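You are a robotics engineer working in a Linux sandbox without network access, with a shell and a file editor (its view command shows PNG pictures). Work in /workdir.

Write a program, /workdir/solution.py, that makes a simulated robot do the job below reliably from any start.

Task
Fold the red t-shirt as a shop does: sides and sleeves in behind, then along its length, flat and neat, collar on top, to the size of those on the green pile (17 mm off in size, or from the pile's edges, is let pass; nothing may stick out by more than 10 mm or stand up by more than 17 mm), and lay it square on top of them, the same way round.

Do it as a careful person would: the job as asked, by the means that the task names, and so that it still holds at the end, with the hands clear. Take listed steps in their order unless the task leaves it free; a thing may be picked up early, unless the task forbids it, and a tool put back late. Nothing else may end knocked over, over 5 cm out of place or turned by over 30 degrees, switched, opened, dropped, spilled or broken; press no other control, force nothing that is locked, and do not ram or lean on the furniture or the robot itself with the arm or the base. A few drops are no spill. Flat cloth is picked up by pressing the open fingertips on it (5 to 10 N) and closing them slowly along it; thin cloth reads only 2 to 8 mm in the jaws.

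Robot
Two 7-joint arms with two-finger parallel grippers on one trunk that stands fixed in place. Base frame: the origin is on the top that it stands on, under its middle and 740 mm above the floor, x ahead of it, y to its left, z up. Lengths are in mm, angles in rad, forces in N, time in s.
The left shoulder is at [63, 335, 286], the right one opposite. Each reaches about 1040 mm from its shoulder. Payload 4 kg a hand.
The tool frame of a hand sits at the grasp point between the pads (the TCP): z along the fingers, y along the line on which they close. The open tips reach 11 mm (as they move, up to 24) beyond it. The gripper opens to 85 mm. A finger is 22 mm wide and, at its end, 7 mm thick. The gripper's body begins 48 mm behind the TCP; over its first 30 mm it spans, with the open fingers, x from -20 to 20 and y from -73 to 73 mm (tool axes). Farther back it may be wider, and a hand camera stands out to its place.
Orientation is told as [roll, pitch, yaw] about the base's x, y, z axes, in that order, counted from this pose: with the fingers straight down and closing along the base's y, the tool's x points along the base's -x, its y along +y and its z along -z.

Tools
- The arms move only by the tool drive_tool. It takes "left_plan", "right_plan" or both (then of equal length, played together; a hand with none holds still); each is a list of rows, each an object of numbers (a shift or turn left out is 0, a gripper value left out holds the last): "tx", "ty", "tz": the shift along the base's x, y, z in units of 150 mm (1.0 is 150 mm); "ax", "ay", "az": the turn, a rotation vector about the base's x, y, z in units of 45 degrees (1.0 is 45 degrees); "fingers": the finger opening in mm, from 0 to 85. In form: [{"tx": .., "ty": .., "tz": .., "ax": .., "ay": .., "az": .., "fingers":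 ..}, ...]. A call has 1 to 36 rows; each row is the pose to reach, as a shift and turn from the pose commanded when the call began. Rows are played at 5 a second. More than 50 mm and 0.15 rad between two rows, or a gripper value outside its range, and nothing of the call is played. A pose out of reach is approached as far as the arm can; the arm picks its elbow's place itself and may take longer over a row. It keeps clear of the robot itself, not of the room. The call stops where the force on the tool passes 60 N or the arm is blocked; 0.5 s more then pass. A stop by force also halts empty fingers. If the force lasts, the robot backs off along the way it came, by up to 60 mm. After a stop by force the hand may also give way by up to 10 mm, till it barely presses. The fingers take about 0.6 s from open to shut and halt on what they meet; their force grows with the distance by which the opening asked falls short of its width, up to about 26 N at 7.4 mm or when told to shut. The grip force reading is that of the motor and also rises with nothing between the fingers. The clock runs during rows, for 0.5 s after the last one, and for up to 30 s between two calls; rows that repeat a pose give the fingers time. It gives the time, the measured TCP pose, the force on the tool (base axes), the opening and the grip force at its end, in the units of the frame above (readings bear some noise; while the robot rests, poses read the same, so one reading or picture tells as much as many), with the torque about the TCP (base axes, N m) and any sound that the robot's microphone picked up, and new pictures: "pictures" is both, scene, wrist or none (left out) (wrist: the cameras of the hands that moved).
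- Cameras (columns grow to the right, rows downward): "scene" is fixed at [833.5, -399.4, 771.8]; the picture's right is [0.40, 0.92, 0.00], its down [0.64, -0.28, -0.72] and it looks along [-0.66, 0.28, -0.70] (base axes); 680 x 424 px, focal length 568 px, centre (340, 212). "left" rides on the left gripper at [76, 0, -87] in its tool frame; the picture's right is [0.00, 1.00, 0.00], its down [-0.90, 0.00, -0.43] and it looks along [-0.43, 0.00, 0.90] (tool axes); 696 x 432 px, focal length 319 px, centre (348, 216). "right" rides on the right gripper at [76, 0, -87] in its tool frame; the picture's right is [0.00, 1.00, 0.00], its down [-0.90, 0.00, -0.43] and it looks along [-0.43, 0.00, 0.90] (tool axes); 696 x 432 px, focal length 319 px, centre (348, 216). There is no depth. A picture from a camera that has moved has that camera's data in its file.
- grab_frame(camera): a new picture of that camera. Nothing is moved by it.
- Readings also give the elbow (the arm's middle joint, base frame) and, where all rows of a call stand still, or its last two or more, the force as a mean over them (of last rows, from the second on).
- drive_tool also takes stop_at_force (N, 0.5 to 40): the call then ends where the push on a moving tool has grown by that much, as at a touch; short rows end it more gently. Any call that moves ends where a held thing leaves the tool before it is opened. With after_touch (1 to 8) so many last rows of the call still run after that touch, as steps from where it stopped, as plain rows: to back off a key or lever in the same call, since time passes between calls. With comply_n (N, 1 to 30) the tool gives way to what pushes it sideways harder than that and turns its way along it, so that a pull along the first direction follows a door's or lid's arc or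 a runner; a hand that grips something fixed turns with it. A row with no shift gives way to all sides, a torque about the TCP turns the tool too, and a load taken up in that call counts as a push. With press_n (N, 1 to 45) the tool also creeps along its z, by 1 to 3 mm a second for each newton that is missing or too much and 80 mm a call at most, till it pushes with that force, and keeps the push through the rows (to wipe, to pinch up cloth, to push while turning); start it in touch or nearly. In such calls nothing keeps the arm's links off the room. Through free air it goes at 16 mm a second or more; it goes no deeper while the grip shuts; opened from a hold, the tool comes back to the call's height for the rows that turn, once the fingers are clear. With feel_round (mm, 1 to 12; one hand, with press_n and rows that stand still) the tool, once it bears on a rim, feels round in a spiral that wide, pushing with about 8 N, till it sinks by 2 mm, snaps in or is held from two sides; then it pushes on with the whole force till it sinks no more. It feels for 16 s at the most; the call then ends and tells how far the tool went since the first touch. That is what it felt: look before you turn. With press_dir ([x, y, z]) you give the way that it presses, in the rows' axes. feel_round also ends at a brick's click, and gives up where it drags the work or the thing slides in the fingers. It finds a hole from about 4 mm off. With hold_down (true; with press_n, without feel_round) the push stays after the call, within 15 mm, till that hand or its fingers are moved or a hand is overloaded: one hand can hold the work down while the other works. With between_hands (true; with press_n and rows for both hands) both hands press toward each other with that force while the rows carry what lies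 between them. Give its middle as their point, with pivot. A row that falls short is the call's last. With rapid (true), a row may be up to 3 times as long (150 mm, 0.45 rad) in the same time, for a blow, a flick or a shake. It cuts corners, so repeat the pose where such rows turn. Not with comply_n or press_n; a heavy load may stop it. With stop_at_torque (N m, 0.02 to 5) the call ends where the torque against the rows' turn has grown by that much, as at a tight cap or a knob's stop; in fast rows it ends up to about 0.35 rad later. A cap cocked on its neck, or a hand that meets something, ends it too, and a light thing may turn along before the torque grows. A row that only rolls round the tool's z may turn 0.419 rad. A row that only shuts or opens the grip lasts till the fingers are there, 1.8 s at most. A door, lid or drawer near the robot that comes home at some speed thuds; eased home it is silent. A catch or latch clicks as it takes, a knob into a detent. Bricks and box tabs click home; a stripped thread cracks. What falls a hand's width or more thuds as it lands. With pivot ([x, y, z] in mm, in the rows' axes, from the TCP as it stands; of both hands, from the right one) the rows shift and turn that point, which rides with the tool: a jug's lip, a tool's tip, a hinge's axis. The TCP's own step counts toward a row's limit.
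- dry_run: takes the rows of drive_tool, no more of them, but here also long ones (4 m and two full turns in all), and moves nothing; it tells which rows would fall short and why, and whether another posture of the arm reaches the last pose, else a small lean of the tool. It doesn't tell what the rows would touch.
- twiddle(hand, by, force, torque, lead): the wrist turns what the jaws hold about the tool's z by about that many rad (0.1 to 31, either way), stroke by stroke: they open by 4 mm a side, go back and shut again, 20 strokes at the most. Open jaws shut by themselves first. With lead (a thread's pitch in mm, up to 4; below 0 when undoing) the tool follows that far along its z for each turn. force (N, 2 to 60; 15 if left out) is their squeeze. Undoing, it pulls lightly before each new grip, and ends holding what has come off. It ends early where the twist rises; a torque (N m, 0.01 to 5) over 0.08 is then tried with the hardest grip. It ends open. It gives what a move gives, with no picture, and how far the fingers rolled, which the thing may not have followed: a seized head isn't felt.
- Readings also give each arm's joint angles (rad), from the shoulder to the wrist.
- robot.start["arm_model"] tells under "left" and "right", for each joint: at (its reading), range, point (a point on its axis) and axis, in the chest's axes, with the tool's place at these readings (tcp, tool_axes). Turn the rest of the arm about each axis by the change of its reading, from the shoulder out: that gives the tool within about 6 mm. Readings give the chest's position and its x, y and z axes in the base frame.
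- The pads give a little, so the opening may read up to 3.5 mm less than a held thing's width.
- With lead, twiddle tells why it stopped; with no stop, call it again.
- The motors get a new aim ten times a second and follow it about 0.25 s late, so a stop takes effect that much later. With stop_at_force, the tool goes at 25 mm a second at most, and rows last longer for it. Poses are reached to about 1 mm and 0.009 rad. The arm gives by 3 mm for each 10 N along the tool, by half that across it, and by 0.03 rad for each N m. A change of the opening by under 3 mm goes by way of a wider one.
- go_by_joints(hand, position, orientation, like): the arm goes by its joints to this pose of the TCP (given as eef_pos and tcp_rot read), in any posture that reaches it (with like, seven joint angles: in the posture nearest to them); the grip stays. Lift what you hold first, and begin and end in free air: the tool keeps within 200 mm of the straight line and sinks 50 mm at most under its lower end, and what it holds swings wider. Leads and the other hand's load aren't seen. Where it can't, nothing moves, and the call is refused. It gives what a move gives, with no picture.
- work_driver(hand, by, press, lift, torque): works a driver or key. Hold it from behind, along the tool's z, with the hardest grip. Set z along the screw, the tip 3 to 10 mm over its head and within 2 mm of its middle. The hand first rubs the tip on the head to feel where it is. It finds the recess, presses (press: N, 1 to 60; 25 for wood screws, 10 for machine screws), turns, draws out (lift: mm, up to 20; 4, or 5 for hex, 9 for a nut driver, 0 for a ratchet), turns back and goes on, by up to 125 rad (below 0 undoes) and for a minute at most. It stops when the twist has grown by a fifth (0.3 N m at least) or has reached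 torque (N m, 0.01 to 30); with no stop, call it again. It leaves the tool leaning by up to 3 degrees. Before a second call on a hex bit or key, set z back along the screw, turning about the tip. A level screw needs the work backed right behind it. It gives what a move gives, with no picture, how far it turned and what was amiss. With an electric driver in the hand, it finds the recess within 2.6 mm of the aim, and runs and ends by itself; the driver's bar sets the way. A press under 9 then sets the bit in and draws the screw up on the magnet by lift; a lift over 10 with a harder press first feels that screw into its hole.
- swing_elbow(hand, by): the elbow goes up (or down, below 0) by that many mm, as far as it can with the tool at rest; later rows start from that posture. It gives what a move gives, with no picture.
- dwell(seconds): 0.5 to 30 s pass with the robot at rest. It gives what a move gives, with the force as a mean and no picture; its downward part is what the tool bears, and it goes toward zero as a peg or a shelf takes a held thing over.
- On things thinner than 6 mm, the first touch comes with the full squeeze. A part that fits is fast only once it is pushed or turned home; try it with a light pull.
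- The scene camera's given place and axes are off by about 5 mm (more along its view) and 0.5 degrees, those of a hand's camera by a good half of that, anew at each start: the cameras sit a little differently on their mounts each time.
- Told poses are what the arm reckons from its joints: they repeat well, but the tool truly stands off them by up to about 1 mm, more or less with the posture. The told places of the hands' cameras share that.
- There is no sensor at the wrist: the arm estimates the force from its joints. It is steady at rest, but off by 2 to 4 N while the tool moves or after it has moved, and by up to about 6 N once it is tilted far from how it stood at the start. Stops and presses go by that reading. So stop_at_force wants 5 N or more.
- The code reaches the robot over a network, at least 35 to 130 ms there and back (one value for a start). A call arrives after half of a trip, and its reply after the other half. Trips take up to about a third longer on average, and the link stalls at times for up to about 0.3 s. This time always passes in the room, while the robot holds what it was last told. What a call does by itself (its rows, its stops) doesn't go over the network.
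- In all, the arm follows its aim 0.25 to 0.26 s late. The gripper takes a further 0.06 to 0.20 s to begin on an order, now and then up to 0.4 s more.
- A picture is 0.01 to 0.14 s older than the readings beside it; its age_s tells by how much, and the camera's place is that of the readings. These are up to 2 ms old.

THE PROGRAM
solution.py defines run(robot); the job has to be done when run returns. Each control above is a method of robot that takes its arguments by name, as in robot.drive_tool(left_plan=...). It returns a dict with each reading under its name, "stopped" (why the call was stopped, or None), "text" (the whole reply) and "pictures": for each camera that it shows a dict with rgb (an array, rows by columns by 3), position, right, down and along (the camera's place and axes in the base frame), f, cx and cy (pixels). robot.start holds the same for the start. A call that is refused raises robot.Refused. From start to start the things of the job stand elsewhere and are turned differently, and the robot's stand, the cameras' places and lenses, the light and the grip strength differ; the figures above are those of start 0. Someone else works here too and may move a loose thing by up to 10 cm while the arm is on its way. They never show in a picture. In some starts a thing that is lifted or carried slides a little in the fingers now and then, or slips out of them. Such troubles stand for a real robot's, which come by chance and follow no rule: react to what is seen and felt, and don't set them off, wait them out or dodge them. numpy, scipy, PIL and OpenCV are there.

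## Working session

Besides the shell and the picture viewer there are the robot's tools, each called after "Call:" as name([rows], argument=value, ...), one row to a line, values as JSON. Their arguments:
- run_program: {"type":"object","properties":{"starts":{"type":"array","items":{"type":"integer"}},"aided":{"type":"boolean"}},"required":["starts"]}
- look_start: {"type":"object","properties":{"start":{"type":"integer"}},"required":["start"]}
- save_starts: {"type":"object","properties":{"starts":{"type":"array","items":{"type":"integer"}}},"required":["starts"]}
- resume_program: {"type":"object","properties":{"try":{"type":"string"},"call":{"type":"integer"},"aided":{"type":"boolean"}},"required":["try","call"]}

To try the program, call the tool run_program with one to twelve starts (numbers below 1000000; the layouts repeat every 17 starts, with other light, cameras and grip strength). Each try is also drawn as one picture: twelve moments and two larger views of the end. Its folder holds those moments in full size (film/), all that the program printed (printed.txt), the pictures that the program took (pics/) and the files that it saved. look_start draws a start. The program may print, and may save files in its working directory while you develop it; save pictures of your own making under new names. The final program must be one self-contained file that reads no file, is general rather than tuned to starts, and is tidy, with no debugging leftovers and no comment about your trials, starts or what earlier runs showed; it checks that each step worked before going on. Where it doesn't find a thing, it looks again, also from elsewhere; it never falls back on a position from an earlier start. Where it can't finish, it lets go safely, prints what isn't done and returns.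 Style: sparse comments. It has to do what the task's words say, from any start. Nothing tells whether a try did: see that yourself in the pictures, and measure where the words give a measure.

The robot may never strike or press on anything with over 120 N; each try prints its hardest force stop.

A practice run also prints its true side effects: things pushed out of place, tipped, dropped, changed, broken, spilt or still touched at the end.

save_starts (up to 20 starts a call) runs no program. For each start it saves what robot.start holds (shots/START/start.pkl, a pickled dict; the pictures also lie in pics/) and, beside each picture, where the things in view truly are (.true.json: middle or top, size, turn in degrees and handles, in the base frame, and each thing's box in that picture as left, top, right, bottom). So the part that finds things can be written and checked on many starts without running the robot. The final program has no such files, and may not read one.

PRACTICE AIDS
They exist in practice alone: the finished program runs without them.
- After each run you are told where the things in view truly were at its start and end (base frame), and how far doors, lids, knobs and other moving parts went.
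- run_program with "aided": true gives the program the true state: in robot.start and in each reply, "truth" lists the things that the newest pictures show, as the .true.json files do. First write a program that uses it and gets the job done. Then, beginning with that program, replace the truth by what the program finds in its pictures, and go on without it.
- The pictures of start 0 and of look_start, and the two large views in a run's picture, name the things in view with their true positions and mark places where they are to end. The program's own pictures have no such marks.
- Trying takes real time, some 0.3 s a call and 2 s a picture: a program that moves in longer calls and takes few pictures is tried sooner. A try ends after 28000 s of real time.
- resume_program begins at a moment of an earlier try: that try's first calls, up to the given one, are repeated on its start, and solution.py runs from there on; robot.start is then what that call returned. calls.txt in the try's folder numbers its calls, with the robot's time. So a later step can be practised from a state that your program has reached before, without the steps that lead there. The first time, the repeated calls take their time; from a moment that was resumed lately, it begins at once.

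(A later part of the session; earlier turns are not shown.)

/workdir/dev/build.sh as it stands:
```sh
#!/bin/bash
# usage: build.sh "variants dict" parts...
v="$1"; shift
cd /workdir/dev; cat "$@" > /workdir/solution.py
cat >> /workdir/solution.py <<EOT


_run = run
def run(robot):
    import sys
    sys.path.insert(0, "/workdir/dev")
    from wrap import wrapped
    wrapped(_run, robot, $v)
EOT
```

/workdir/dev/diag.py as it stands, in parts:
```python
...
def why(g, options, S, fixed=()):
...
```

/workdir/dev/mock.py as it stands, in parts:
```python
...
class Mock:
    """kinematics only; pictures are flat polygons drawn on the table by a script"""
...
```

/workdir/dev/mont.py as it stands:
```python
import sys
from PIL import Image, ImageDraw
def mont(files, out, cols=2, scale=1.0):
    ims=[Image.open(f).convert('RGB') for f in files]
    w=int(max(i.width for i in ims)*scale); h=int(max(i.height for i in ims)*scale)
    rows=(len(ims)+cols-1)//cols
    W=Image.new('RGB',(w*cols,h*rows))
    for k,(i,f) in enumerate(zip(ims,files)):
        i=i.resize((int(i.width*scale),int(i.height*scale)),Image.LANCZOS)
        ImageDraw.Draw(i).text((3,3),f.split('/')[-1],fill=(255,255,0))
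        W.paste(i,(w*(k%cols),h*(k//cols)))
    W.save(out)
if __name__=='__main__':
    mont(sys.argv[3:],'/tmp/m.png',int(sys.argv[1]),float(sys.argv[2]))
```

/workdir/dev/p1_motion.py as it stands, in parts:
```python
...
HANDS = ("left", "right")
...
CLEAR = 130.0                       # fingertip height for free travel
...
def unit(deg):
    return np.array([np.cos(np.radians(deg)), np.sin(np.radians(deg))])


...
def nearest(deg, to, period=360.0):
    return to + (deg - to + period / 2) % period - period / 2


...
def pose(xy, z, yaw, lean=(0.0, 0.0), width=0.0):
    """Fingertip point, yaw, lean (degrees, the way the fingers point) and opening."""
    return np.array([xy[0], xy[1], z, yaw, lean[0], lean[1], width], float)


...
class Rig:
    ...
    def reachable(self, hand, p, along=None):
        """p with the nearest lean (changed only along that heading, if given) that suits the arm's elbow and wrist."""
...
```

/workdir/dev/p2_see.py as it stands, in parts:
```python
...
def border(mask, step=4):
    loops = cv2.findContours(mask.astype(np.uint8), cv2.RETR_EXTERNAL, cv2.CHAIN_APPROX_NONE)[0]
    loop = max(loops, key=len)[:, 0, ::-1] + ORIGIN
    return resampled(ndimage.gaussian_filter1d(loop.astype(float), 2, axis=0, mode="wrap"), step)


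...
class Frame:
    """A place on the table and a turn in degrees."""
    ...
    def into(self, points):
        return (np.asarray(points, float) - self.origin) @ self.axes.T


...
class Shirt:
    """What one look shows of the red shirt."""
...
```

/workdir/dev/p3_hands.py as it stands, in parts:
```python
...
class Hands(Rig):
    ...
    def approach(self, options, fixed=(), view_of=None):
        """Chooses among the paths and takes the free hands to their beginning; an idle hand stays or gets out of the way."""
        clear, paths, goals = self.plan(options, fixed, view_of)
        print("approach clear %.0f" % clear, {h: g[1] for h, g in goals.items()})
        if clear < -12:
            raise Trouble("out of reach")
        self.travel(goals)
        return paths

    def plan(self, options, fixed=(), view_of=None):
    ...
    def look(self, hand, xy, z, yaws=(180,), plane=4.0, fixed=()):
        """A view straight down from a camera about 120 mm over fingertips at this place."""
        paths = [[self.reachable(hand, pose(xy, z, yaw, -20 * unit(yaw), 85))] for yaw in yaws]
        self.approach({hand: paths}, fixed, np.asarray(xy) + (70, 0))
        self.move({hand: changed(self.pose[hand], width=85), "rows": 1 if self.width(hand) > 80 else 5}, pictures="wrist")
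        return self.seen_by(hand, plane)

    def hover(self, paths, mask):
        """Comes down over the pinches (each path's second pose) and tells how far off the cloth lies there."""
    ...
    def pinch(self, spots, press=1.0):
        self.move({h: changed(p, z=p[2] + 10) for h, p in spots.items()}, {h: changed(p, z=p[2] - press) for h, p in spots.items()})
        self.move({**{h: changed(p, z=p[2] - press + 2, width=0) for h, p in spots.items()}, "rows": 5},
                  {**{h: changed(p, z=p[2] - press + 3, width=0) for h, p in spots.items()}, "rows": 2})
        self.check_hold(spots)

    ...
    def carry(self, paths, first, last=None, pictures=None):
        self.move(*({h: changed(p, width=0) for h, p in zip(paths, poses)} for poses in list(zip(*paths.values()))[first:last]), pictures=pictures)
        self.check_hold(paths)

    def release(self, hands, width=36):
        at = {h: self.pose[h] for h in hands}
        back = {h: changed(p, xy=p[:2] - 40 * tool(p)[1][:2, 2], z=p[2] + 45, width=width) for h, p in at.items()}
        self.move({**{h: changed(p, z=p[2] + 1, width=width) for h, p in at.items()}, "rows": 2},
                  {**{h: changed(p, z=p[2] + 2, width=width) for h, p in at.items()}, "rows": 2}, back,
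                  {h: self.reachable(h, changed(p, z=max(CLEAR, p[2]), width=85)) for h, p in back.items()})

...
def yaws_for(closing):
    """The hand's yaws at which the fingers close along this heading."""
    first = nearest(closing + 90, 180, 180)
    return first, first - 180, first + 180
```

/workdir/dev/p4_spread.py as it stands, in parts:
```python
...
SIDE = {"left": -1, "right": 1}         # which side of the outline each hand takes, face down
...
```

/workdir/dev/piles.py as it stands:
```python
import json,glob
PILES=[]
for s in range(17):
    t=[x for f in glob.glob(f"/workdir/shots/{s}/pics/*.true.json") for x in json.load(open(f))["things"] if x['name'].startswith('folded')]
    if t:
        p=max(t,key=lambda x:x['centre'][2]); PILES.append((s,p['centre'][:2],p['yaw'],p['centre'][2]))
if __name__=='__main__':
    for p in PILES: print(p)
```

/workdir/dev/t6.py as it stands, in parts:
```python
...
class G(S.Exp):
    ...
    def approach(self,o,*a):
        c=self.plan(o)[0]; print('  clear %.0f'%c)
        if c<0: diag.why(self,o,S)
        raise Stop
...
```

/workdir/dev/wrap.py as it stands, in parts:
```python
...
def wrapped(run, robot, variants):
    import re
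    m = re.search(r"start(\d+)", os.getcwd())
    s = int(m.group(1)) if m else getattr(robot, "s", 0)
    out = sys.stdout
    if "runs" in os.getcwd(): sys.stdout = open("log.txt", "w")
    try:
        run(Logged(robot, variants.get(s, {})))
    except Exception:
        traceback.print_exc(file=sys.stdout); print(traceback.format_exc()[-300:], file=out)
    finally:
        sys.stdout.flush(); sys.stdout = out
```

View /tmp/m.png

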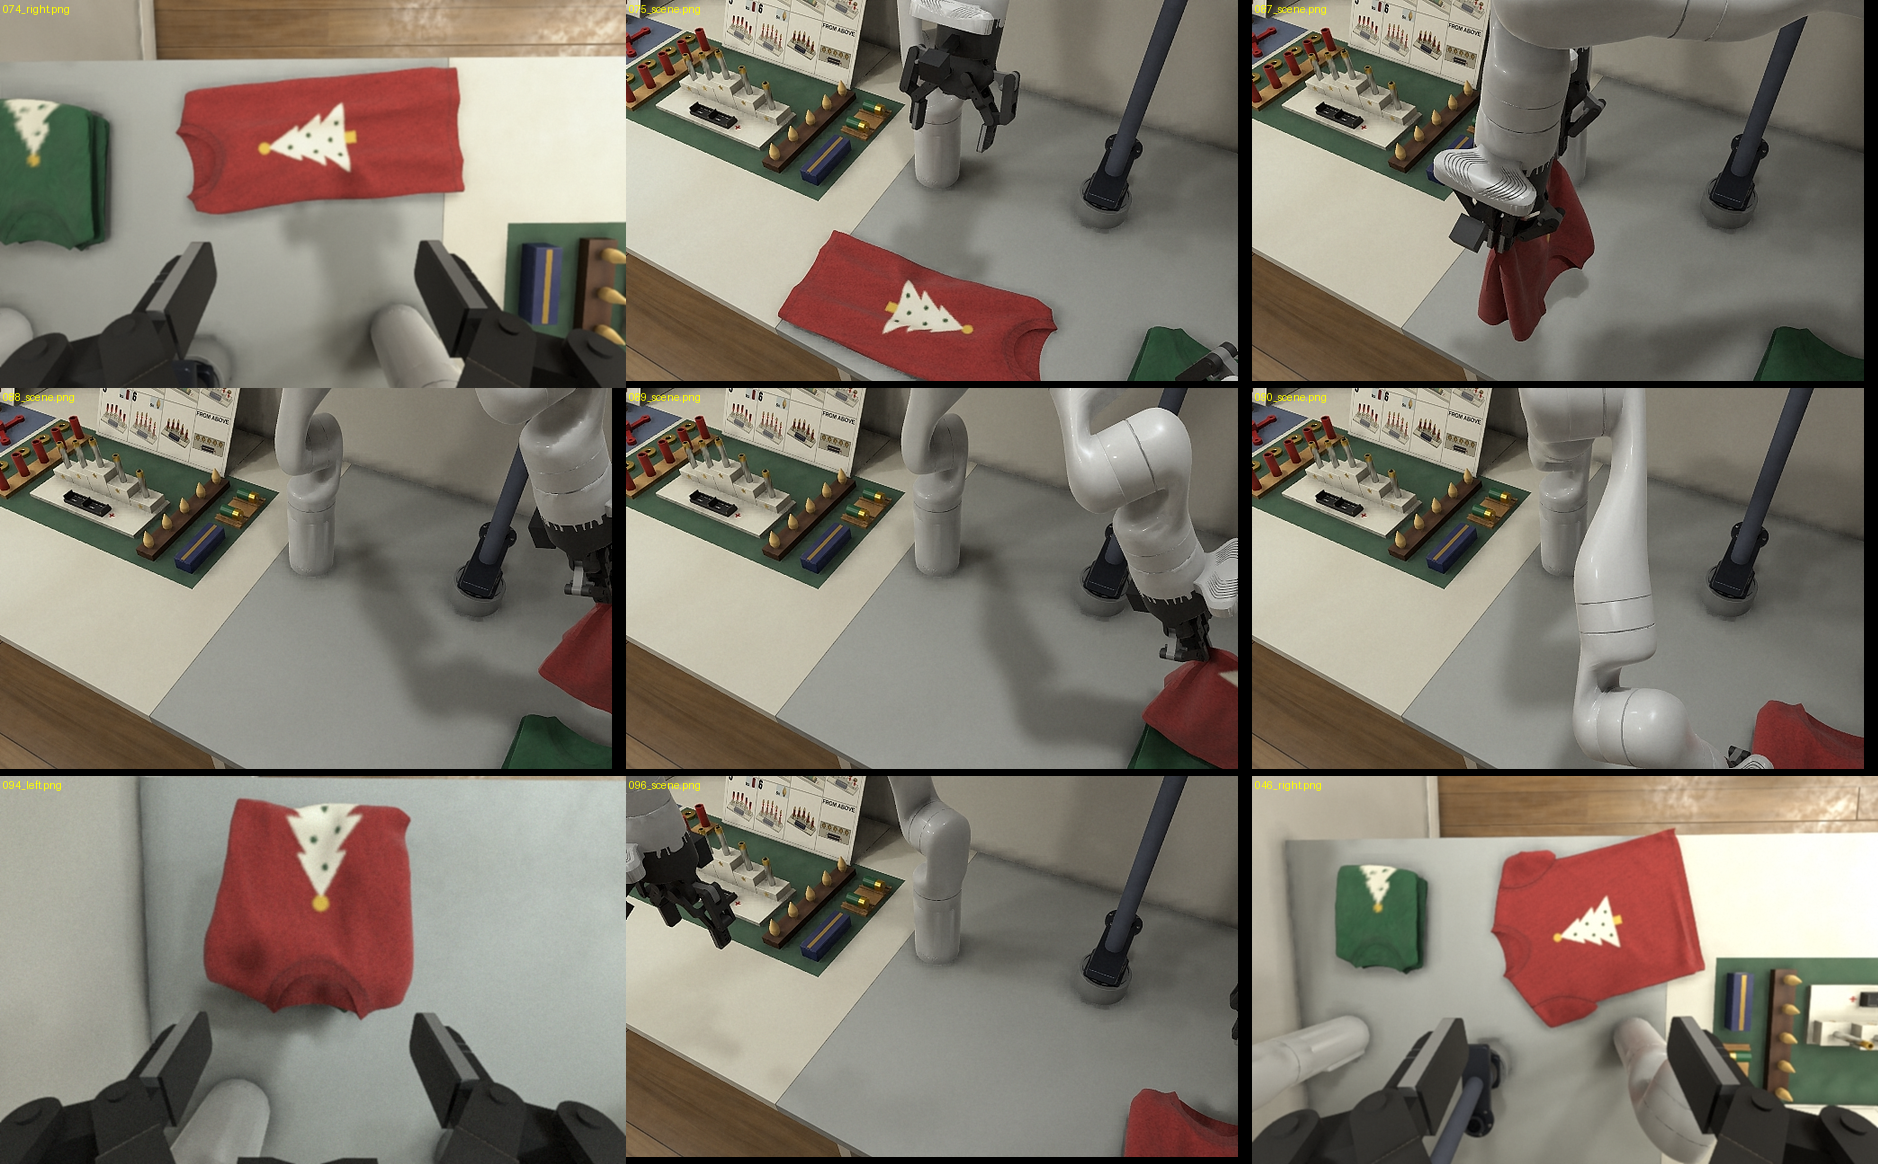

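```bash
cd /workdir/dev; R=../runs; ls $R/014_start26/pics/*.png | xargs -n1 basename | tr '\n' ' '; cat $R/014_start26/calls.txt | sed -n '28,80p' | cut -c1-100 | tr '\n' ';' | cut -c1-2500; grep -v "^      T" $R/014_start26/log.txt | cut -c1-200 | sed -n '18,60p'
```

```text
046_right.png 048_right.png 052_left.png 052_right.png 057_scene.png 058_scene.png 063_right.png 067_left.png 067_right.png 070_left.png 070_right.png 070_scene.png 075_right.png 079_left.png 079_right.png 082_scene.png 083_left.png 083_right.png 083_scene.png 087_right.png 093_left.png 093_right.png 096_left.png 096_right.png 096_scene.png 097_left.png 097_right.png 097_scene.png 28 108.9 s go_by_joints;29 109.6 s drive_tool;30 111.6 s go_by_joints;31 112.4 s drive_tool;32 117.3 s go_by_joints;33 121.3 s go_by_joints;34 122.4 s drive_tool;35 123.7 s drive_tool;36 131.9 s drive_tool;37 135.2 s drive_tool;38 138.9 s drive_tool;39 141.5 s drive_tool;40 145.6 s go_by_joints;41 152.6 s go_by_joints;42 153.3 s drive_tool;43 158.0 s go_by_joints;44 161.9 s go_by_joints;45 163.1 s drive_tool;46 164.4 s drive_tool;47 167.1 s drive_tool;48 170.1 s drive_tool;49 177.6 s drive_tool;50 181.0 s go_by_joints;51 187.4 s go_by_joints;52 188.2 s drive_tool;53 200.7 s go_by_joints;54 203.5 s go_by_joints;55 205.1 s drive_tool;56 206.5 s drive_tool;57 208.6 s drive_tool;58 211.2 s drive_tool;59 215.4 s drive_tool;60 218.0 s drive_tool;61 222.1 s go_by_joints;62 226.3 s go_by_joints;63 227.1 s drive_tool;64 235.0 s go_by_joints;65 241.4 s go_by_joints;66 246.0 s go_by_joints;67 247.1 s drive_tool;68 248.4 s drive_tool;69 250.6 s drive_tool;70 252.7 s drive_tool;71 256.2 s drive_tool;
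#12 go_by t152.6 r78 | r [227, -209, 403] F[3, 0, 0] w85.2/0
#13 drive t153.3 r80 | r [227, -209, 402] F[3, 0, 1] w85.2/0 pics:right
creased [224.2 -19.4] 190.6669287622911 1.6372752443290466 [-232.4   -0.1] [ 94.4 441. ]
left pin 206.42102619082797 129.45435188536172
right pin 126.19356400066087 418.7097688876386
approach clear 30 {'left': array([ 0.5,  0.9, -0.8,  1.1,  0.6,  1.3,  0.2]), 'right': array([-0.2,  0.4,  0. ,  1.9, -0. ,  0.8, -1.2])}
#14 go_by t158.0 r84 | l [473, -104, 153] F[-2, 1, -2] w84.8/0
#15 go_by t161.9 r85 | r [447, -404, 154] F[0, 3, 2] w85.2/0
#16 drive t163.1 r87 | l [473, -104, 79] F[-2, 0, -2] w44.0/0 | r [447, -403, 79] F[0, 0, 2] w44.4/0 pics:right,left
drift {'left': array([4., 0.]), 'right': array([ 3., -3.])}
#17 drive t164.4 r89 | l [477, -105, 24] F[-1, 1, 3] w44.0/1 | r [451, -406, 24] F[-1, 1, 6] w44.4/0
#18 drive t167.1 r100 | l [455, -109, 27] F[-1, 1, 0] w2.8/24 | r [430, -410, 26] F[0, 2, 5] w4.0/3
#19 drive t170.1 r112 | l [228, -152, 38] F[-2, 0, -1] w2.8/24 | r [364, -425, 39] F[1, 0, 2] w2.4/23 pics:scene,right,left
#20 drive t177.6 r133 | l [211, -154, 152] F[-2, -2, -1] w85.2/0 | r [356, -431, 153] F[0, 0, 1] w85.2/0
approach clear 77 {'right': array([ 1.1, -0.4,  0. ,  1.9,  0.3,  1.5, -1.1]), 'left': array([ 0.3,  0.4,  0. ,  1.3, -0. ,  1.5,  0.2])}
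#21 go_by t181.0 r134 | l [520, 190, 324] F[-2, 0, -2] w85.2/0
#22 go_by t187.4 r137 | r [227, -209, 402] F[1, -1, 0] w85.2/0
#23 drive t188.2 r139 | r [227, -209, 402] F[1, 0, 0] w85.2/0 pics:right
strip [-103.     2.6] [ 90.9 441.6]
left pin 82.97931466604958 422.99189926436435 [-70.1  44.3]
right pin 70.94932441066508 426.6055238674854 [64.9 40.7]
approach clear 15 {'left': array([ 1.1,  1.1, -0. ,  0.7, -0.2,  0.9,  0.3]), 'right': array([-0.7,  0. , -0. ,  2.4, -0. ,  0.7,  2.5])}
#24 go_by t200.7 r145 | r [226, -454, 154] F[1, 1, 2] w85.2/0
#25 go_by t203.5 r147 | l [390, -408, 151] F[-1, 0, -1] w85.2/0
#26 drive t205.1 r149 | l [390, -410, 78] F[-1, 0, -2] w44.4/0 | r [227, -459, 79] F[-1, -1, 1] w43.6/0 pics:right,left
drift {'left': array([ 4., -5.]), 'right': array([-2., -4.])}
#27 drive t206.5 r151 | l [395, -416, 28] F[-1, 1, 6] w45.2/1 | r [226, -463, 24] F[0, 0, 14] w44.8/2
#28 drive t208.6 r161 | l [388, -418, 29] F[0, 0, 4] w4.4/3 | r [234, -464, 27] F[-1, -1, 12] w6.0/3
#29 drive t211.2 r172 | l [348, -233, 227] F[-2, -1, -2] w3.2/23 | r [195, -260, 230] F[0, 0, 1] w4.0/24 pics:scene
#30 drive t215.4 r189 | l [305, -43, 49] F[-2, 0, 0] w2.8/24 | r [162, -64, 48] F[0, 0, 1] w4.0/24 pics:scene,right,left
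#31 drive t218.0 r200 | l [305, -22, 151] F[0, -1, -3] w85.2/0 | r [154, -45, 151] F[0, -1, 0] w85.2/0
approach clear 77 {'right': array([ 1.1, -0.4,  0. ,  1.9,  0.3,  1.5, -1.1]), 'left': array([ 0.3,  0.4,  0. ,  1.3, -0. ,  1.5,  0.2])}
#32 go_by t222.1 r203 | r [227, -209, 403] F[0, 1, 0] w85.2/0
#33 go_by t226.3 r205 | l [520, 190, 324] F[-1, -2, -3] w85.2/0
#34 drive t227.1 r206 | r [227, -209, 403] F[0, 0, 0] w85.2/0 pics:right
packet [-105.3  -12.9] [ 97.1 208. ]
approach clear 11 {'left': array([ 1.4,  0.4,  0. ,  1.9,  0.2,  0.8, -1.7]), 'right': array([ 0.4,  0.5, -0.6,  1.8,  0.3,  1. , -0.9])}
#35 go_by t235.0 r212 | r [440, -500, 304] F[2, 0, 1] w85.2/0
#36 go_by t241.4 r215 | l [148, -53, 154] F[0, 0, -1] w85.2/0
#37 go_by t246.0 r218 | r [320, -21, 154] F[1, -2, 2] w85.2/0
#38 drive t247.1 r220 | l [148, -52, 82] F[-1, 0, 0] w60.0/0 | r [319, -21, 82] F[0, 1, 2] w60.4/0 pics:right,left
drift {'left': array([-3.,  2.]), 'right': array([1., 3.])}
#39 drive t248.4 r223 | l [145, -52, 25] F[-1, 0, 6] w60.8/1 | r [320, -18, 25] F[0, 1, 7] w60.8/1
```

```bash
cd /workdir/dev; R=../runs/014_start26/pics; python3 mont.py 3 0.95 $R/063_right.png $R/070_left.png $R/070_right.png $R/075_right.png $R/083_left.png $R/083_right.png $R/087_right.png $R/096_left.png $R/096_right.png
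```

```text
(no output)
```

View /tmp/m.png

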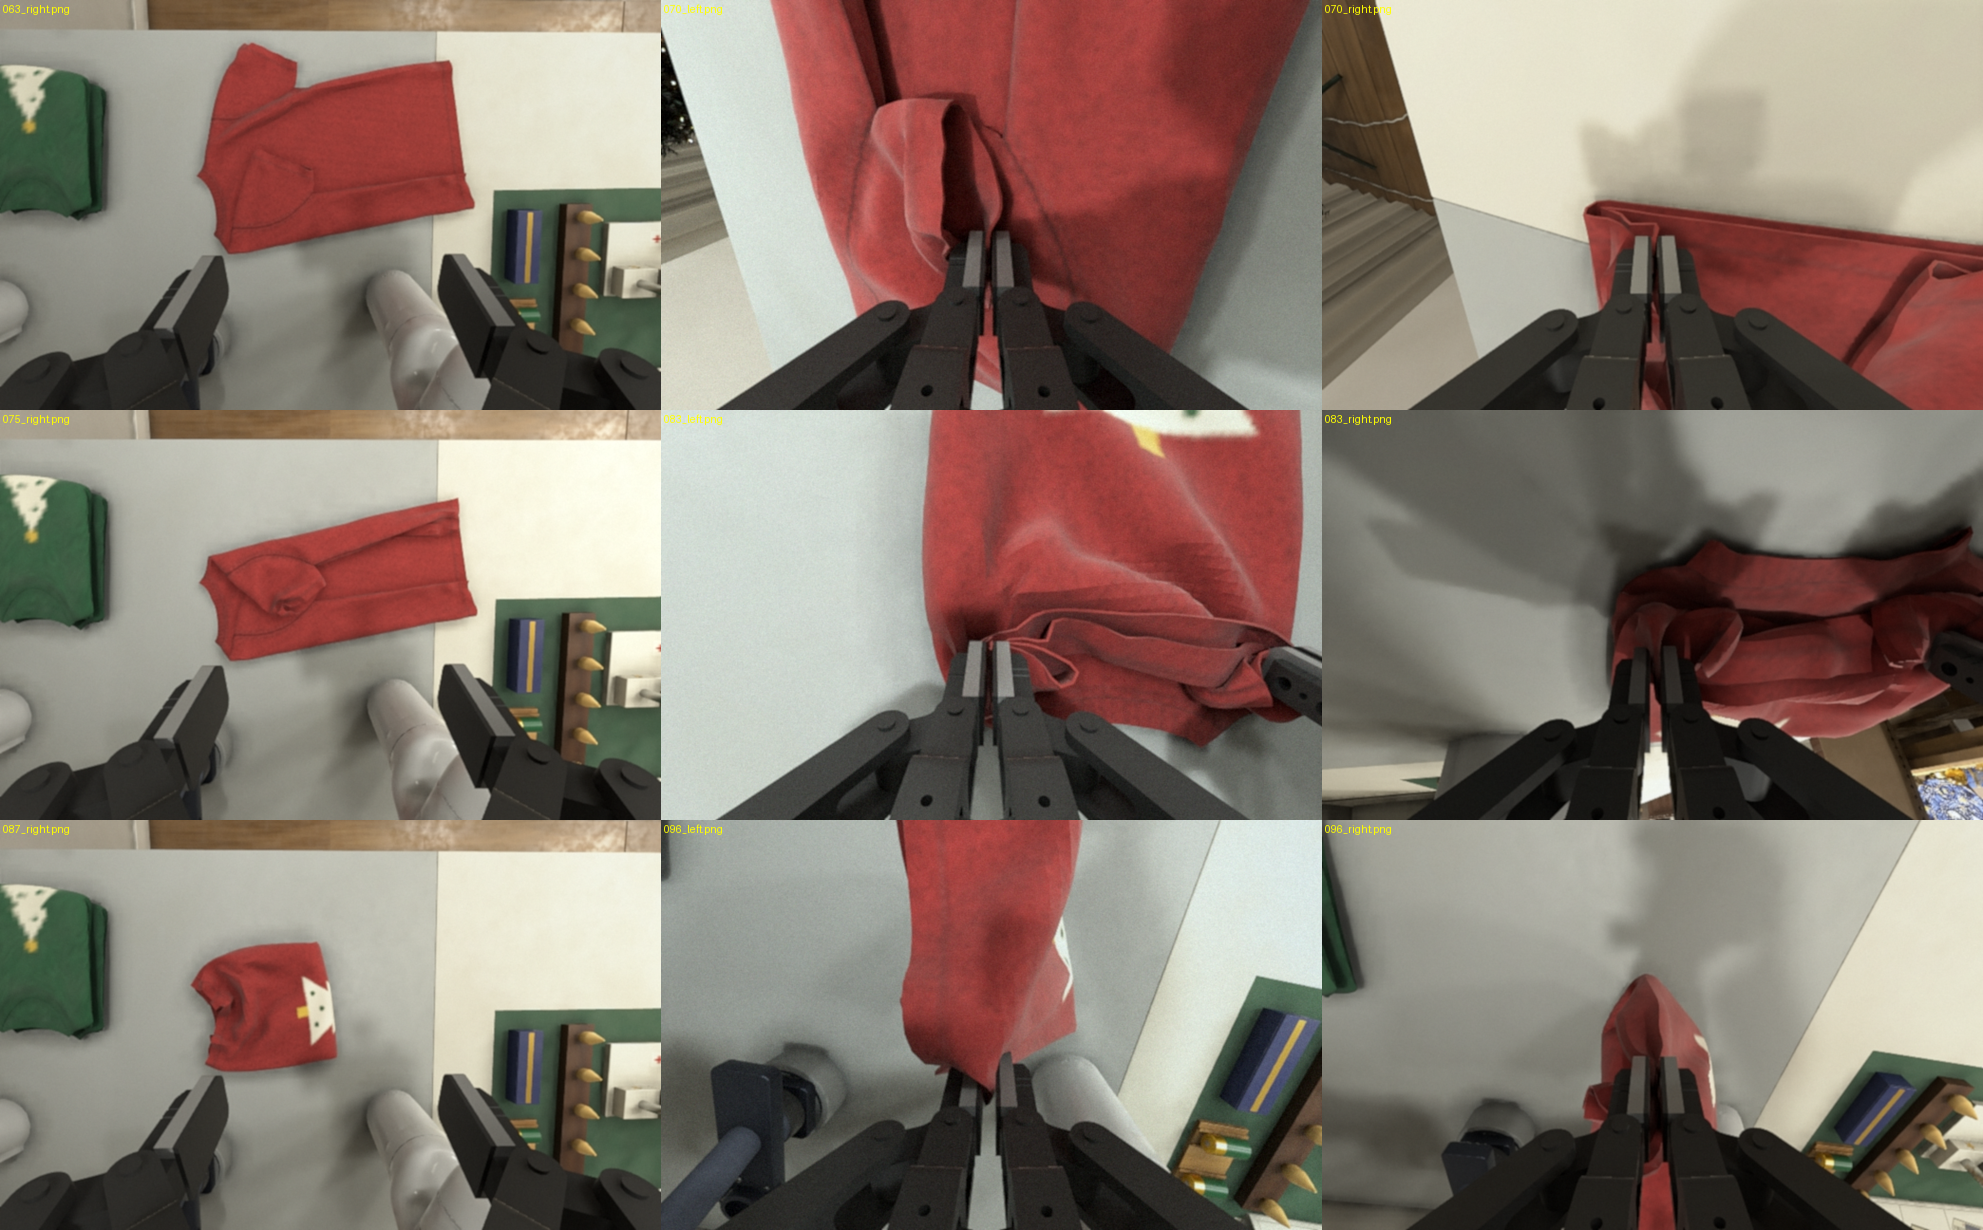

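```bash
cd /workdir/dev; python3 - <<'E'
s=open('wrap.py').read()
s=s.replace('''    out = sys.stdout
''','''    m = re.search(r"runs/(\\d+)_", os.getcwd())
    if m and "r%d" % int(m.group(1)) in variants: s = "r%d" % int(m.group(1))
    out = sys.stdout
''').replace("variants.get(s, {})","dict(variants.get('all', {}), **variants.get(s, {}))")
open('wrap.py','w').write(s)
E
cat > p9_hang.py <<'E'


class Exp(Spreader):
    pass


def run(robot):
    g = Exp(robot)
    g.var = var = robot.var
    print(var)
    shirt = Shirt(g.look("right", (300, -190), 330, plane=10))
    pts = border(shirt.mask, 2)[0]
    (cx, cy), _, ang = cv2.minAreaRect(pts.astype(np.float32))
    fr = Frame((cx, cy), nearest(ang, 185, 90))
    loc = fr.into(pts)
    at = loc[:, 1].min() + 232
    line = loc[np.abs(loc[:, 1] - at) < 15]
    c, half = (line[:, 0].min() + line[:, 0].max()) / 2, var.get("u", 58)
    print("strip", loc.min(0), loc.max(0), fr.turn, line[:, 0].min(), line[:, 0].max())
    spots = {"left": fr.out((c - half, at)), "right": fr.out((c + half, at))}
    span = 2 * half + var.get("pull", 0)
    pile = Frame((324, 226), 85 + 180)     # u toward the right hand, v from the collar to the fold
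    mid = (spots["left"] + spots["right"]) / 2
    a0, a1 = fr.turn - 180, pile.turn - 180
    end = pile.out((0, 114.5 - 12))
    f = pile.axes[1]
    side, fw = var.get("side", 15), 15
    stations = [(mid, 60, a0, 0, 0), (mid, 170, a0, 0, 0), (mid, 300, a0, 0, 0), (mid + (-20, 120), 300, (a0 + a1) / 2, fw / 2, .5), (end - 215 * f, 300, a1, fw, 1),
                (end - 215 * f, 262, a1, fw, 1), (end - 175 * f, 225, a1, fw, 1), (end - 115 * f, 160, a1, fw, 1), (end - 50 * f, 92, a1, 20, 1), (end - 15 * f, 68, a1, 20, 1), (end, 62, a1, 20, 1)]
    options = {}
    for h in HANDS:
        options[h] = []
        for yaw in yaws_for(fr.turn + 90):
            ap = var.get("ap", 14) * SIDE[h]
            path = [g.reachable(h, pose(spots[h], z, yaw, ap * unit(a0), width=var.get("w", 44)), yaw) for z in (CLEAR, var.get("z", 3))]
            path += [g.reachable(h, pose(c - SIDE[h] * span / 2 * unit(a), z, yaw + a - a0, -lean * f + (ap + k * side) * unit(a))) for c, z, a, lean, k in stations]
            options[h].append(path)
    paths = g.approach(options)
    print(paths["left"][1], paths["right"][1], paths["left"][-1], paths["right"][-1])
    g.hover(paths, shirt.mask)
    g.pinch({h: p[1] for h, p in paths.items()})
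    g.carry(paths, 2, 5, pictures="both")
    g.carry(paths, 5, 8)
    g.carry(paths, 8)
    g.release(HANDS, 34)
    g.look("left", pile.origin - (60, 0), 250)
E
cat mock.py | head -70; cat t6.py
```

```text
import pickle, json, numpy as np, sys, cv2
sys.path.insert(0, "/workdir")
from kin import *
class Refused(Exception): pass
class Mock:
    """kinematics only; pictures are flat polygons drawn on the table by a script"""
    Refused = Refused
    def __init__(self, s, scene=None):
        self.s = s; self.scene = scene; self.npic = 0
        self.start = pickle.load(open(f"/workdir/shots/{s}/start.pkl", "rb"))
        self.truth = self.start["truth"] = json.load(open(f"/workdir/shots/{s}/pics/000_scene.true.json"))["things"]
        self.arm = {h: Arm(self.start, h) for h in ("left", "right")}
        self.q = {h: np.array(self.start[h + "_joint angles"]) for h in self.arm}
        self.cmd = {h: self.arm[h].fk(self.q[h])[:2] for h in self.arm}
        self.t = 0; self.w = {h: 85 for h in self.arm}; self.opens = 0
    def cam(self, h):
        x, R, _, _ = self.arm[h].fk(self.q[h])
        return dict(position=x + R @ [76, 0, -87], right=R @ [0, 1, 0], down=R @ [-.9024, 0, -.4308], along=R @ [-.4308, 0, .9024], f=318.8, cx=348., cy=216.)
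    def reply(self, cams=()):
        r = dict(self.start); r["time"] = self.t; r["text"] = ""
        for h in self.arm:
            x, R, P, A = self.arm[h].fk(self.q[h])
            r[h + "_eef_pos"] = x; r[h + "_tcp_rot"] = Rot.from_matrix(R @ R0).as_euler("xyz"); r[h + "_joint angles"] = self.q[h].tolist(); r[h+"_width"]=max(3.5,self.w[h])
            if P[3, 1] > 372 or P[5, 1] > 385: print("   !! WALL", h, P[3], P[5])
        r["pictures"] = {}
        for c in cams:
            p = self.cam(c); p["rgb"] = self.scene(self, p); r["pictures"][c] = p
        r["truth"] = self.truth
        return r
    def drive_tool(self, left_plan=None, right_plan=None, rapid=False, pictures=None, **kw):
        for h, plan in (("left", left_plan), ("right", right_plan)):
            if not plan: continue
            assert len(plan) <= 36
            p0, Ra = self.cmd[h]; pl, Rl = p0, Ra
            for i, row in enumerate(plan):
                p = p0 + 150 * np.array([row.get(k, 0) for k in ("tx", "ty", "tz")])
                R = Rot.from_rotvec(np.pi / 4 * np.array([row.get(k, 0) for k in ("ax", "ay", "az")])).as_matrix() @ Ra
                k = 3 if rapid else 1
                assert np.linalg.norm(p - pl) <= 50 * k and np.linalg.norm(Rot.from_matrix(R @ Rl.T).as_rotvec()) <= .15 * k, (h, i, p - pl)
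                pl, Rl = p, R
                self.q[h], e, f = self.arm[h].ik(p, R, self.q[h])
                w = row.get("fingers", self.w[h])
                if self.w[h] == 0 and w > 0: self.opens += 1
                self.w[h] = w
                if e > 2 or f > .02: print("   !! short", h, i, p, round(e), round(f, 2), np.round(self.q[h], 2).tolist())
                P = self.arm[h].fk(self.q[h])[2]
                if P[3, 1] > 372 or P[5, 1] > 385: print("   !! WALL", h, P[3], P[5])
            self.cmd[h] = p, R
        self.t += .6 + .2 * len(left_plan or right_plan)
        return self.reply([h for h, p in (("left", left_plan), ("right", right_plan)) if p] if pictures else ())
    def go_by_joints(self, hand, position, orientation, like):
        R = Rot.from_euler("xyz", orientation).as_matrix() @ R0
        q, e, f = self.arm[hand].ik(np.array(position), R, like)
        self.t += 1.2 + 1.5 * np.abs(q - self.q[hand]).max(); self.q[hand] = q; self.cmd[hand] = np.array(position), R
        return self.reply()
    def grab_frame(self, camera): self.t += .1; return self.reply([camera])
    def dwell(self, seconds): self.t += seconds; return self.reply()
def draw(p, polys):
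    im = np.full((432, 696, 3), 150, np.uint8)
    for poly, z, col in polys:
        v = np.c_[poly, np.full(len(poly), z)] - p["position"]; d = np.maximum(v @ p["along"], 1)
        uv = np.c_[p["cx"] + p["f"] * (v @ p["right"]) / d, p["cy"] + p["f"] * (v @ p["down"]) / d]
        cv2.fillPoly(im, [np.clip(uv, -1e4, 1e4).round().astype(np.int32)], col)
    return im
from mock import *
import solution as S, diag
from solution import *
from piles import PILES
np.set_printoptions(precision=0,suppress=True,linewidth=200)
class Stop(Exception): pass
class G(S.Exp):
    var={}
    def approach(self,o,*a):
        c=self.plan(o)[0]; print('  clear %.0f'%c)
        if c<0: diag.why(self,o,S)
        raise Stop
g=G(Mock(9))
class Sh:
    def __init__(s,poly): s.mask=filled(poly)
def T(f,*a):
    try: f(*a)
    except Stop: pass
fr=Frame((254,-19),193); T(g.side_lay,Sh(fr.out(OUTLINE*(1,1.06))),fr)
fr=Frame((240,-8),190); o=OUTLINE*(1,1.06); o[:,0]=np.minimum(o[:,0],92); T(g.fold_side,Sh(fr.out(o)),fr,-1,92)
o[:,0]=np.maximum(o[:,0],-92); T(g.fold_length,Sh(fr.out(o)),fr)
o[:,1]=np.minimum(o[:,1],225)
for s,c,yaw,_ in PILES[7:8]+PILES[9:11]: T(g.stack,Sh(fr.out(o)),fr,Frame(c,yaw+180))
```

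```bash
cd /workdir/dev; cat diag.py; cat > p9_hang.py <<'E'


class Exp(Spreader):
    def hanging(self, fr, pile):
        """fr: the middle of the fold line."""
        var = self.var
        half = var.get("u", 58)
        spots = {"left": fr.out((-half, 0)), "right": fr.out((half, 0))}
        span = 2 * half + var.get("pull", 0)
        mid = fr.origin
        a0, a1 = fr.turn - 180, pile.turn - 180
        end = pile.out((0, 114.5 - 12))
        f = pile.axes[1]
        side, fw = var.get("side", 12), 15
        stations = [(mid, 60, a0, 0, 0), (mid, 170, a0, 0, 0), (mid, 300, a0, 0, 0), (mid + (-20, 120), 300, (a0 + a1) / 2, fw / 2, .5), (end - 215 * f, 300, a1, fw, 1),
                    (end - 215 * f, 262, a1, fw, 1), (end - 175 * f, 225, a1, fw, 1), (end - 115 * f, 160, a1, fw, 1), (end - 50 * f, 92, a1, 20, 1), (end - 15 * f, 68, a1, 20, 1), (end, 62, a1, 20, 1)]
        options = {}
        for h in HANDS:
            options[h] = []
            for yaw in yaws_for(fr.turn + 90):
                ap = var.get("ap", 14) * SIDE[h]
                path = [self.reachable(h, pose(spots[h], z, yaw, ap * unit(a0), width=var.get("w", 44)), yaw) for z in (CLEAR, var.get("z", 3))]
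                path += [self.reachable(h, pose(c - SIDE[h] * span / 2 * unit(a), z, yaw + a - a0, -lean * f + (ap + k * side) * unit(a))) for c, z, a, lean, k in stations]
                options[h].append(path)
        return options


def run(robot):
    g = Exp(robot)
    g.var = var = robot.var
    print(var)
    shirt = Shirt(g.look("right", (300, -190), 330, plane=10))
    pts = border(shirt.mask, 2)[0]
    (cx, cy), _, ang = cv2.minAreaRect(pts.astype(np.float32))
    fr = Frame((cx, cy), nearest(ang, 185, 90))
    loc = fr.into(pts)
    at = loc[:, 1].min() + 232
    line = loc[np.abs(loc[:, 1] - at) < 15]
    c = (line[:, 0].min() + line[:, 0].max()) / 2
    print("strip", loc.min(0), loc.max(0), fr.turn, line[:, 0].min(), line[:, 0].max())
    pile = Frame((324, 226), 85 + 180)     # u toward the right hand, v from the collar to the fold
    paths = g.approach(g.hanging(Frame(fr.out((c, at)), fr.turn), pile))
    print(paths["left"][1], paths["right"][1], paths["left"][-1], paths["right"][-1])
    g.hover(paths, shirt.mask)
    g.pinch({h: p[1] for h, p in paths.items()})
    g.carry(paths, 2, 5, pictures="both")
    g.carry(paths, 5, 8)
    g.carry(paths, 8)
    g.release(HANDS, 34)
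    g.look("left", pile.origin - (60, 0), 250)
E
./build.sh "{}" p1_motion.py p2_see.py p3_hands.py p4_spread.py p9_hang.py
cat > t7.py <<'E'
from mock import *
import solution as S, diag
from solution import *
np.set_printoptions(precision=0,suppress=True,linewidth=200)
g=S.Exp(Mock(9))
for var in (dict(u=85,ap=7,side=20),dict(u=60,ap=12),dict(u=60,ap=16),dict(u=60,ap=20),dict(u=48,ap=18),dict(u=48,ap=22)):
    g.var=var; o=g.hanging(Frame((379,-214),185.4),Frame((324,226),265))
    c,p,_=g.plan(o); print(var,'clear %.0f'%c, p and [x[1] for x in p.values()])
    if c<0: diag.why(g,o,S)
E
python3 t7.py
```

```text
import numpy as np, sys
def why(g, options, S, fixed=()):
    for hand, paths in options.items():
        for i, path in enumerate(paths):
            rows = path[:1] + [a + (b - a) * t for a, b in zip(path, path[1:]) for t in (1 / 3, 2 / 3, 1)]
            out=[]
            for sw in (0,) if hand in fixed else (0,-36,36):
                arm=g.arm[hand]; q=g.joints(hand) if hand in fixed else arm.posture(rows[0], sw)
                if q is None: out.append('noIK'); continue
                worst=(1e9,'')
                for k,p in enumerate(rows):
                    q=arm.solve(q,p)
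                    if q is None: worst=(-999,'short@%.1f'%(k/3)); break
                    b=arm.balls(q); sl=np.minimum(q-arm.limit[:,0],arm.limit[:,1]-q)
                    for v,n in ((arm.slack(q)+10,'j%d'%(sl.argmin()+1)),(S.gap(b[2:],g.trunk),'trunk'),((S.ROOM_LEFT-b[1:,1]-b[1:,3]).min(),'wall'),((b[:,0]-b[:,3]-S.ROOM_BACK).min(),'back')):
                        if v<worst[0]: worst=(v,'%s@%.1f'%(n,k/3))
                out.append('%.0f %s'%worst)
            print('   ',hand,i,'yaw %.0f>%.0f'%(path[0][3],path[-1][3]),out)
{'u': 85, 'ap': 7, 'side': 20} clear 10 [array([ 464., -206.,    3.,  185.,   -7.,   -1.,   44.]), array([ 294., -222.,    3.,  185.,   -3.,   -0.,   44.])]
{'u': 60, 'ap': 12} clear -22 [array([ 439., -208.,    3.,  185.,  -12.,   -1.,   44.]), array([ 319., -220.,    3.,  185.,   -0.,    0.,   44.])]
    left 0 yaw 185>265 ['3 wall@6.0', '-21 wall@10.0', '-109 wall@6.0']
    left 1 yaw 5>85 ['2 wall@6.0', '-21 wall@10.0', '-109 wall@6.0']
    left 2 yaw 365>445 ['2 wall@6.0', '-21 wall@10.0', '-109 wall@6.0']
    right 0 yaw 185>265 ['28 j4@2.0', '36 j4@0.7', '37 j4@2.0']
    right 1 yaw 5>85 ['-410 j7@12.0', '-12 j7@5.7', '-101 j7@12.0']
    right 2 yaw 365>445 ['-410 j7@12.0', '-12 j7@5.7', '-101 j7@12.0']
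{'u': 60, 'ap': 16} clear -4 [array([ 439., -208.,    3.,  185.,  -12.,   -1.,   44.]), array([ 319., -220.,    3.,    5.,    0.,    0.,   44.])]
    left 0 yaw 185>265 ['8 wall@6.0', '-40 wall@10.0', '-104 wall@6.0']
    left 1 yaw 5>85 ['8 wall@6.0', '-40 wall@10.0', '-104 wall@6.0']
    left 2 yaw 365>445 ['8 wall@6.0', '-40 wall@10.0', '-104 wall@6.0']
    right 0 yaw 185>265 ['24 j4@2.3', '33 j4@2.3', '33 j4@2.3']
    right 1 yaw 5>85 ['-472 j7@11.0', '23 j7@7.0', '-100 j7@12.0']
    right 2 yaw 365>445 ['-472 j7@11.0', '23 j7@7.0', '-100 j7@12.0']
{'u': 60, 'ap': 20} clear -4 [array([ 439., -208.,    3.,  185.,  -12.,   -1.,   44.]), array([ 319., -220.,    3.,    5.,    0.,    0.,   44.])]
    left 0 yaw 185>265 ['16 wall@6.0', '-61 wall@10.0', '-108 wall@10.0']
    left 1 yaw 5>85 ['16 wall@6.0', '-61 wall@10.0', '-109 wall@10.0']
    left 2 yaw 365>445 ['16 wall@6.0', '-61 wall@10.0', '-109 wall@10.0']
    right 0 yaw 185>265 ['20 j4@2.7', '17 back@4.0', '31 j4@2.3']
    right 1 yaw 5>85 ['-550 j7@11.0', '17 back@4.0', '-95 j7@12.0']
    right 2 yaw 365>445 ['-550 j7@11.0', '17 back@4.0', '-95 j7@12.0']
{'u': 48, 'ap': 18} clear -36 [array([ 427., -209.,    3.,  185.,  -14.,   -1.,   44.]), array([ 331., -219.,    3.,  185.,    2.,    0.,   44.])]
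    left 0 yaw 185>265 ['8 wall@6.0', '-40 wall@10.0', '-103 wall@6.0']
    left 1 yaw 5>85 ['8 wall@6.0', '-40 wall@10.0', '-104 wall@6.0']
    left 2 yaw 365>445 ['8 wall@6.0', '-40 wall@10.0', '-104 wall@6.0']
    right 0 yaw 185>265 ['23 j4@2.3', '32 j4@2.3', '33 j4@2.3']
    right 1 yaw 5>85 ['-486 j7@11.0', '24 j7@7.0', '-98 j7@12.0']
    right 2 yaw 365>445 ['-486 j7@11.0', '24 j7@7.0', '-98 j7@12.0']
{'u': 48, 'ap': 22} clear -19 [array([ 427., -209.,    3.,  185.,  -14.,   -1.,   44.]), array([ 331., -219.,    3.,    5.,    2.,    0.,   44.])]
    left 0 yaw 185>265 ['16 wall@6.0', '-60 wall@10.0', '-106 wall@10.0']
    left 1 yaw 5>85 ['16 wall@6.0', '-60 wall@10.0', '-106 wall@10.0']
    left 2 yaw 365>445 ['16 wall@6.0', '-60 wall@10.0', '-106 wall@10.0']
    right 0 yaw 185>265 ['19 j4@2.7', '19 back@4.0', '30 j4@2.7']
    right 1 yaw 5>85 ['-558 j7@11.0', '19 back@4.0', '-95 j7@12.0']
    right 2 yaw 365>445 ['-558 j7@11.0', '19 back@4.0', '-95 j7@12.0']
```

```bash
cd /workdir/dev; python3 - <<'E'
s=open('p9_hang.py').read()
s=s.replace('''        options = {}
        for h in HANDS:
            options[h] = []
            for yaw in yaws_for(fr.turn + 90):''','''        if var.get("table"):
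            f, end, a1 = fr.axes[1], mid, a0
            stations = [(mid, 60, a0, 0, 0), (mid, 170, a0, 0, 0), (mid, 258, a0, 0, 0), (mid - 100 * f, 258, a0, 0, 0), (end - 215 * f, 258, a1, 0, 0)]
            stations += [(end - b * f, z - 42, a1, l, 0) for b, z, l in ((215, 262, 5), (175, 225, 10), (115, 160, 15), (50, 92, 15), (15, 68, 20), (0, 62, 20))]
        options = {}
        for h in HANDS:
            options[h] = []
            for yaw in yaws_for(fr.turn + 90):''')
s=s.replace('''    g.look("left", pile.origin - (60, 0), 250)''','''    g.look("right", (300, -110), 250) if var.get("table") else g.look("left", pile.origin - (60, 0), 250)''')
open('p9_hang.py','w').write(s)
E
./build.sh "{'all':dict(table=1),'r16':dict(u=62,ap=16),'r17':dict(u=50,ap=22)}" p1_motion.py p2_see.py p3_hands.py p4_spread.py p9_hang.py
sed -i 's/^for var in.*/for var in (dict(u=62,ap=16,table=1),dict(u=50,ap=22,table=1),dict(u=72,ap=12,table=1)):/' t7.py; python3 t7.py | grep clear
```

```text
{'u': 62, 'ap': 16, 'table': 1} clear -12 [array([ 441., -208.,    3.,  185.,  -12.,   -1.,   44.]), array([ 317., -220.,    3.,    5.,    0.,    0.,   44.])]
{'u': 50, 'ap': 22, 'table': 1} clear -17 [array([ 429., -209.,    3.,  185.,  -14.,   -1.,   44.]), array([ 329., -219.,    3.,    5.,    2.,    0.,   44.])]
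{'u': 72, 'ap': 12, 'table': 1} clear -3 [array([ 451., -207.,    3.,  185.,  -10.,   -1.,   44.]), array([ 307., -221.,    3.,    5.,   -2.,   -0.,   44.])]
```

```bash
cd /workdir/dev; sed -i 's/if clear < -12:/if clear < self.var.get("least", -12):/' p3_hands.py; ./build.sh "{'all':dict(table=1,least=-25),'r16':dict(u=62,ap=16),'r17':dict(u=52,ap=22)}" p1_motion.py p2_see.py p3_hands.py p4_spread.py p9_hang.py
```

```text
(no output)
```

Call:
resume_program(try="009_start26", call=52, aided=true)

```text
start 26: the program ran to its end; ended at 234 s after 13 calls; force stops 0; side effects: none; picture: runs/016_start26/film.png
truly, at the start (base frame, mm): red t-shirt middle [282.0, -39.0, 26.0], its own corners (two of the hem, then the upper outer ends) [[265.0, -30.0, 1.0], [291.0, -92.0, 1.0], [308.0, -130.0, 5.0], [226.0, 42.0, 1.0]], the middle of its top edge [267.0, -153.0, 1.0], 24% lying open; folded t-shirt middle [324.0, 226.0, 31.0], turned 85.0 degrees; folded t-shirt middle [314.0, 228.0, 10.0], turned 82.0 degrees; battery cover middle [147.0, -550.0, 16.0], turned 180.0 degrees
truly, at the end (base frame, mm): red t-shirt middle [371.0, -135.0, 16.0], its own corners (two of the hem, then the upper outer ends) [[318.0, -81.0, 9.0], [399.0, -65.0, 10.0], [368.0, -75.0, 3.0], [376.0, -86.0, 18.0]], the middle of its top edge [343.0, -23.0, 2.0], 31% lying open; folded t-shirt middle [324.0, 226.0, 31.0], turned 85.0 degrees; folded t-shirt middle [314.0, 228.0, 10.0], turned 82.0 degrees
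```

```bash
cd /workdir/dev; R=../runs/016_start26; cut -c1-220 $R/log.txt; ls $R/pics/*.png | xargs -n1 basename | tr '\n' ' '; python3 mont.py 2 1.0 $(ls $R/pics/*.png | tail -4)
```

```text
{'table': 1, 'least': -25, 'u': 62, 'ap': 16}
approach clear 77 {'right': array([ 0.8, -0.3,  0. ,  2. ,  0.3,  1.2, -0.9])}
#1 drive t183.4 r1 | r [292, -190, 353] F[1, 0, -1] w84.8/0 pics:right
strip [ -97.  -218.2] [ 97.  218.2] 185.40898180007935 -95.61827148062896 91.92991430925802
approach clear -7 {'left': array([ 0.9,  1. ,  0. ,  0.6, -0.1,  1.5, -1. ]), 'right': array([-0.6,  0.7, -1.7,  2.4,  1.1,  1.1,  1.5])}
#2 go_by t193.9 r10 | r [310, -220, 153] F[0, -1, 1] w84.8/0
      T [[337, -421, 2], [439, -406, 2], [325, -74, 2], [385, -72, 17]] neck [342.0, 2.0, 2.0] top 28.0 open 0.55 {}
#3 go_by t198.2 r14 | l [440, -209, 154] F[-1, 2, -1] w85.2/0
[ 437.7 -208.8    3.   185.4  -11.9   -1.1   44. ] [ 314.2 -220.5    3.     5.4    0.     0.    44. ] [ 437.7 -208.8   20.   185.4   -7.8    2.4    0. ] [ 314.2 -220.5   20.     5.4   -4.    21.4    0. ]
#4 drive t199.3 r16 | l [443, -208, 82] F[-1, 1, -2] w44.8/0 | r [314, -220, 82] F[0, 0, 2] w44.0/0 pics:right,left
drift {'left': array([6., 0.]), 'right': array([-3.,  0.])}
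#5 drive t200.8 r21 | l [443, -209, 28] F[-2, 0, 2] w44.8/0 | r [314, -220, 26] F[1, 1, 5] w44.0/0
      T [[337, -421, 2], [438, -406, 2], [325, -75, 2], [388, -74, 17]] neck [344.0, 1.0, 2.0] top 26.0 open 0.55 {}
#6 drive t208.8 r79 | l [443, -209, 30] F[-1, -1, 2] w8.4/3 | r [314, -220, 29] F[0, -1, 2] w7.2/16
      T [[332, -399, 2], [432, -389, 2], [328, -90, 2], [391, -90, 16]] neck [348.0, -16.0, 2.0] top 31.0 open 0.5 {}
#7 drive t210.8 r97 | l [441, -204, 282] F[-2, 0, -3] w5.6/22 | r [307, -221, 281] F[0, 1, -1] w7.2/16 pics:scene,right,left
      T [[349, -248, 82], [413, -232, 78], [384, -234, 92], [387, -218, 125]] neck [359.0, -211.0, 59.0] top 285.0 open 0.12 {}
#8 drive t212.9 r110 | l [425, 4, 244] F[-2, 1, -1] w5.6/22 | r [287, -9, 243] F[0, 1, 2] w7.2/16
      T [[326, -44, 45], [390, -18, 40], [366, -28, 59], [367, -14, 87]] neck [344.0, -11.0, 23.0] top 247.0 open 0.11 {}
#9 drive t215.6 r130 | l [441, -210, 44] F[-2, 1, -1] w5.6/21 | r [315, -229, 42] F[-1, 3, 0] w7.2/16
      T [[318, -82, 10], [399, -65, 11], [368, -75, 3], [376, -87, 19]] neck [342.0, -23.0, 2.0] top 40.0 open 0.3 {}
#10 drive t218.4 r143 | l [445, -209, 154] F[-2, 1, -2] w85.2/0 | r [318, -244, 152] F[0, -2, 0] w85.2/0
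      T [[318, -81, 9], [399, -65, 10], [368, -75, 3], [376, -86, 18]] neck [343.0, -23.0, 2.0] top 40.0 open 0.31 {}
approach clear 77 {'right': array([ 1. , -0.1,  0. ,  2.1,  0.4,  1. , -1.2]), 'left': array([ 0.3,  0.4,  0. ,  1.3, -0. ,  1.5,  0.2])}
#11 go_by t222.8 r147 | l [519, 190, 324] F[0, -1, -1] w85.2/0
#12 go_by t233.4 r155 | r [292, -110, 273] F[2, -1, 1] w85.2/0
#13 drive t234.2 r156 | r [292, -110, 273] F[2, -1, 1] w85.2/0 pics:right
078_right.png 079_right.png 083_left.png 083_right.png 087_left.png 087_right.png 087_scene.png 094_right.png 
```

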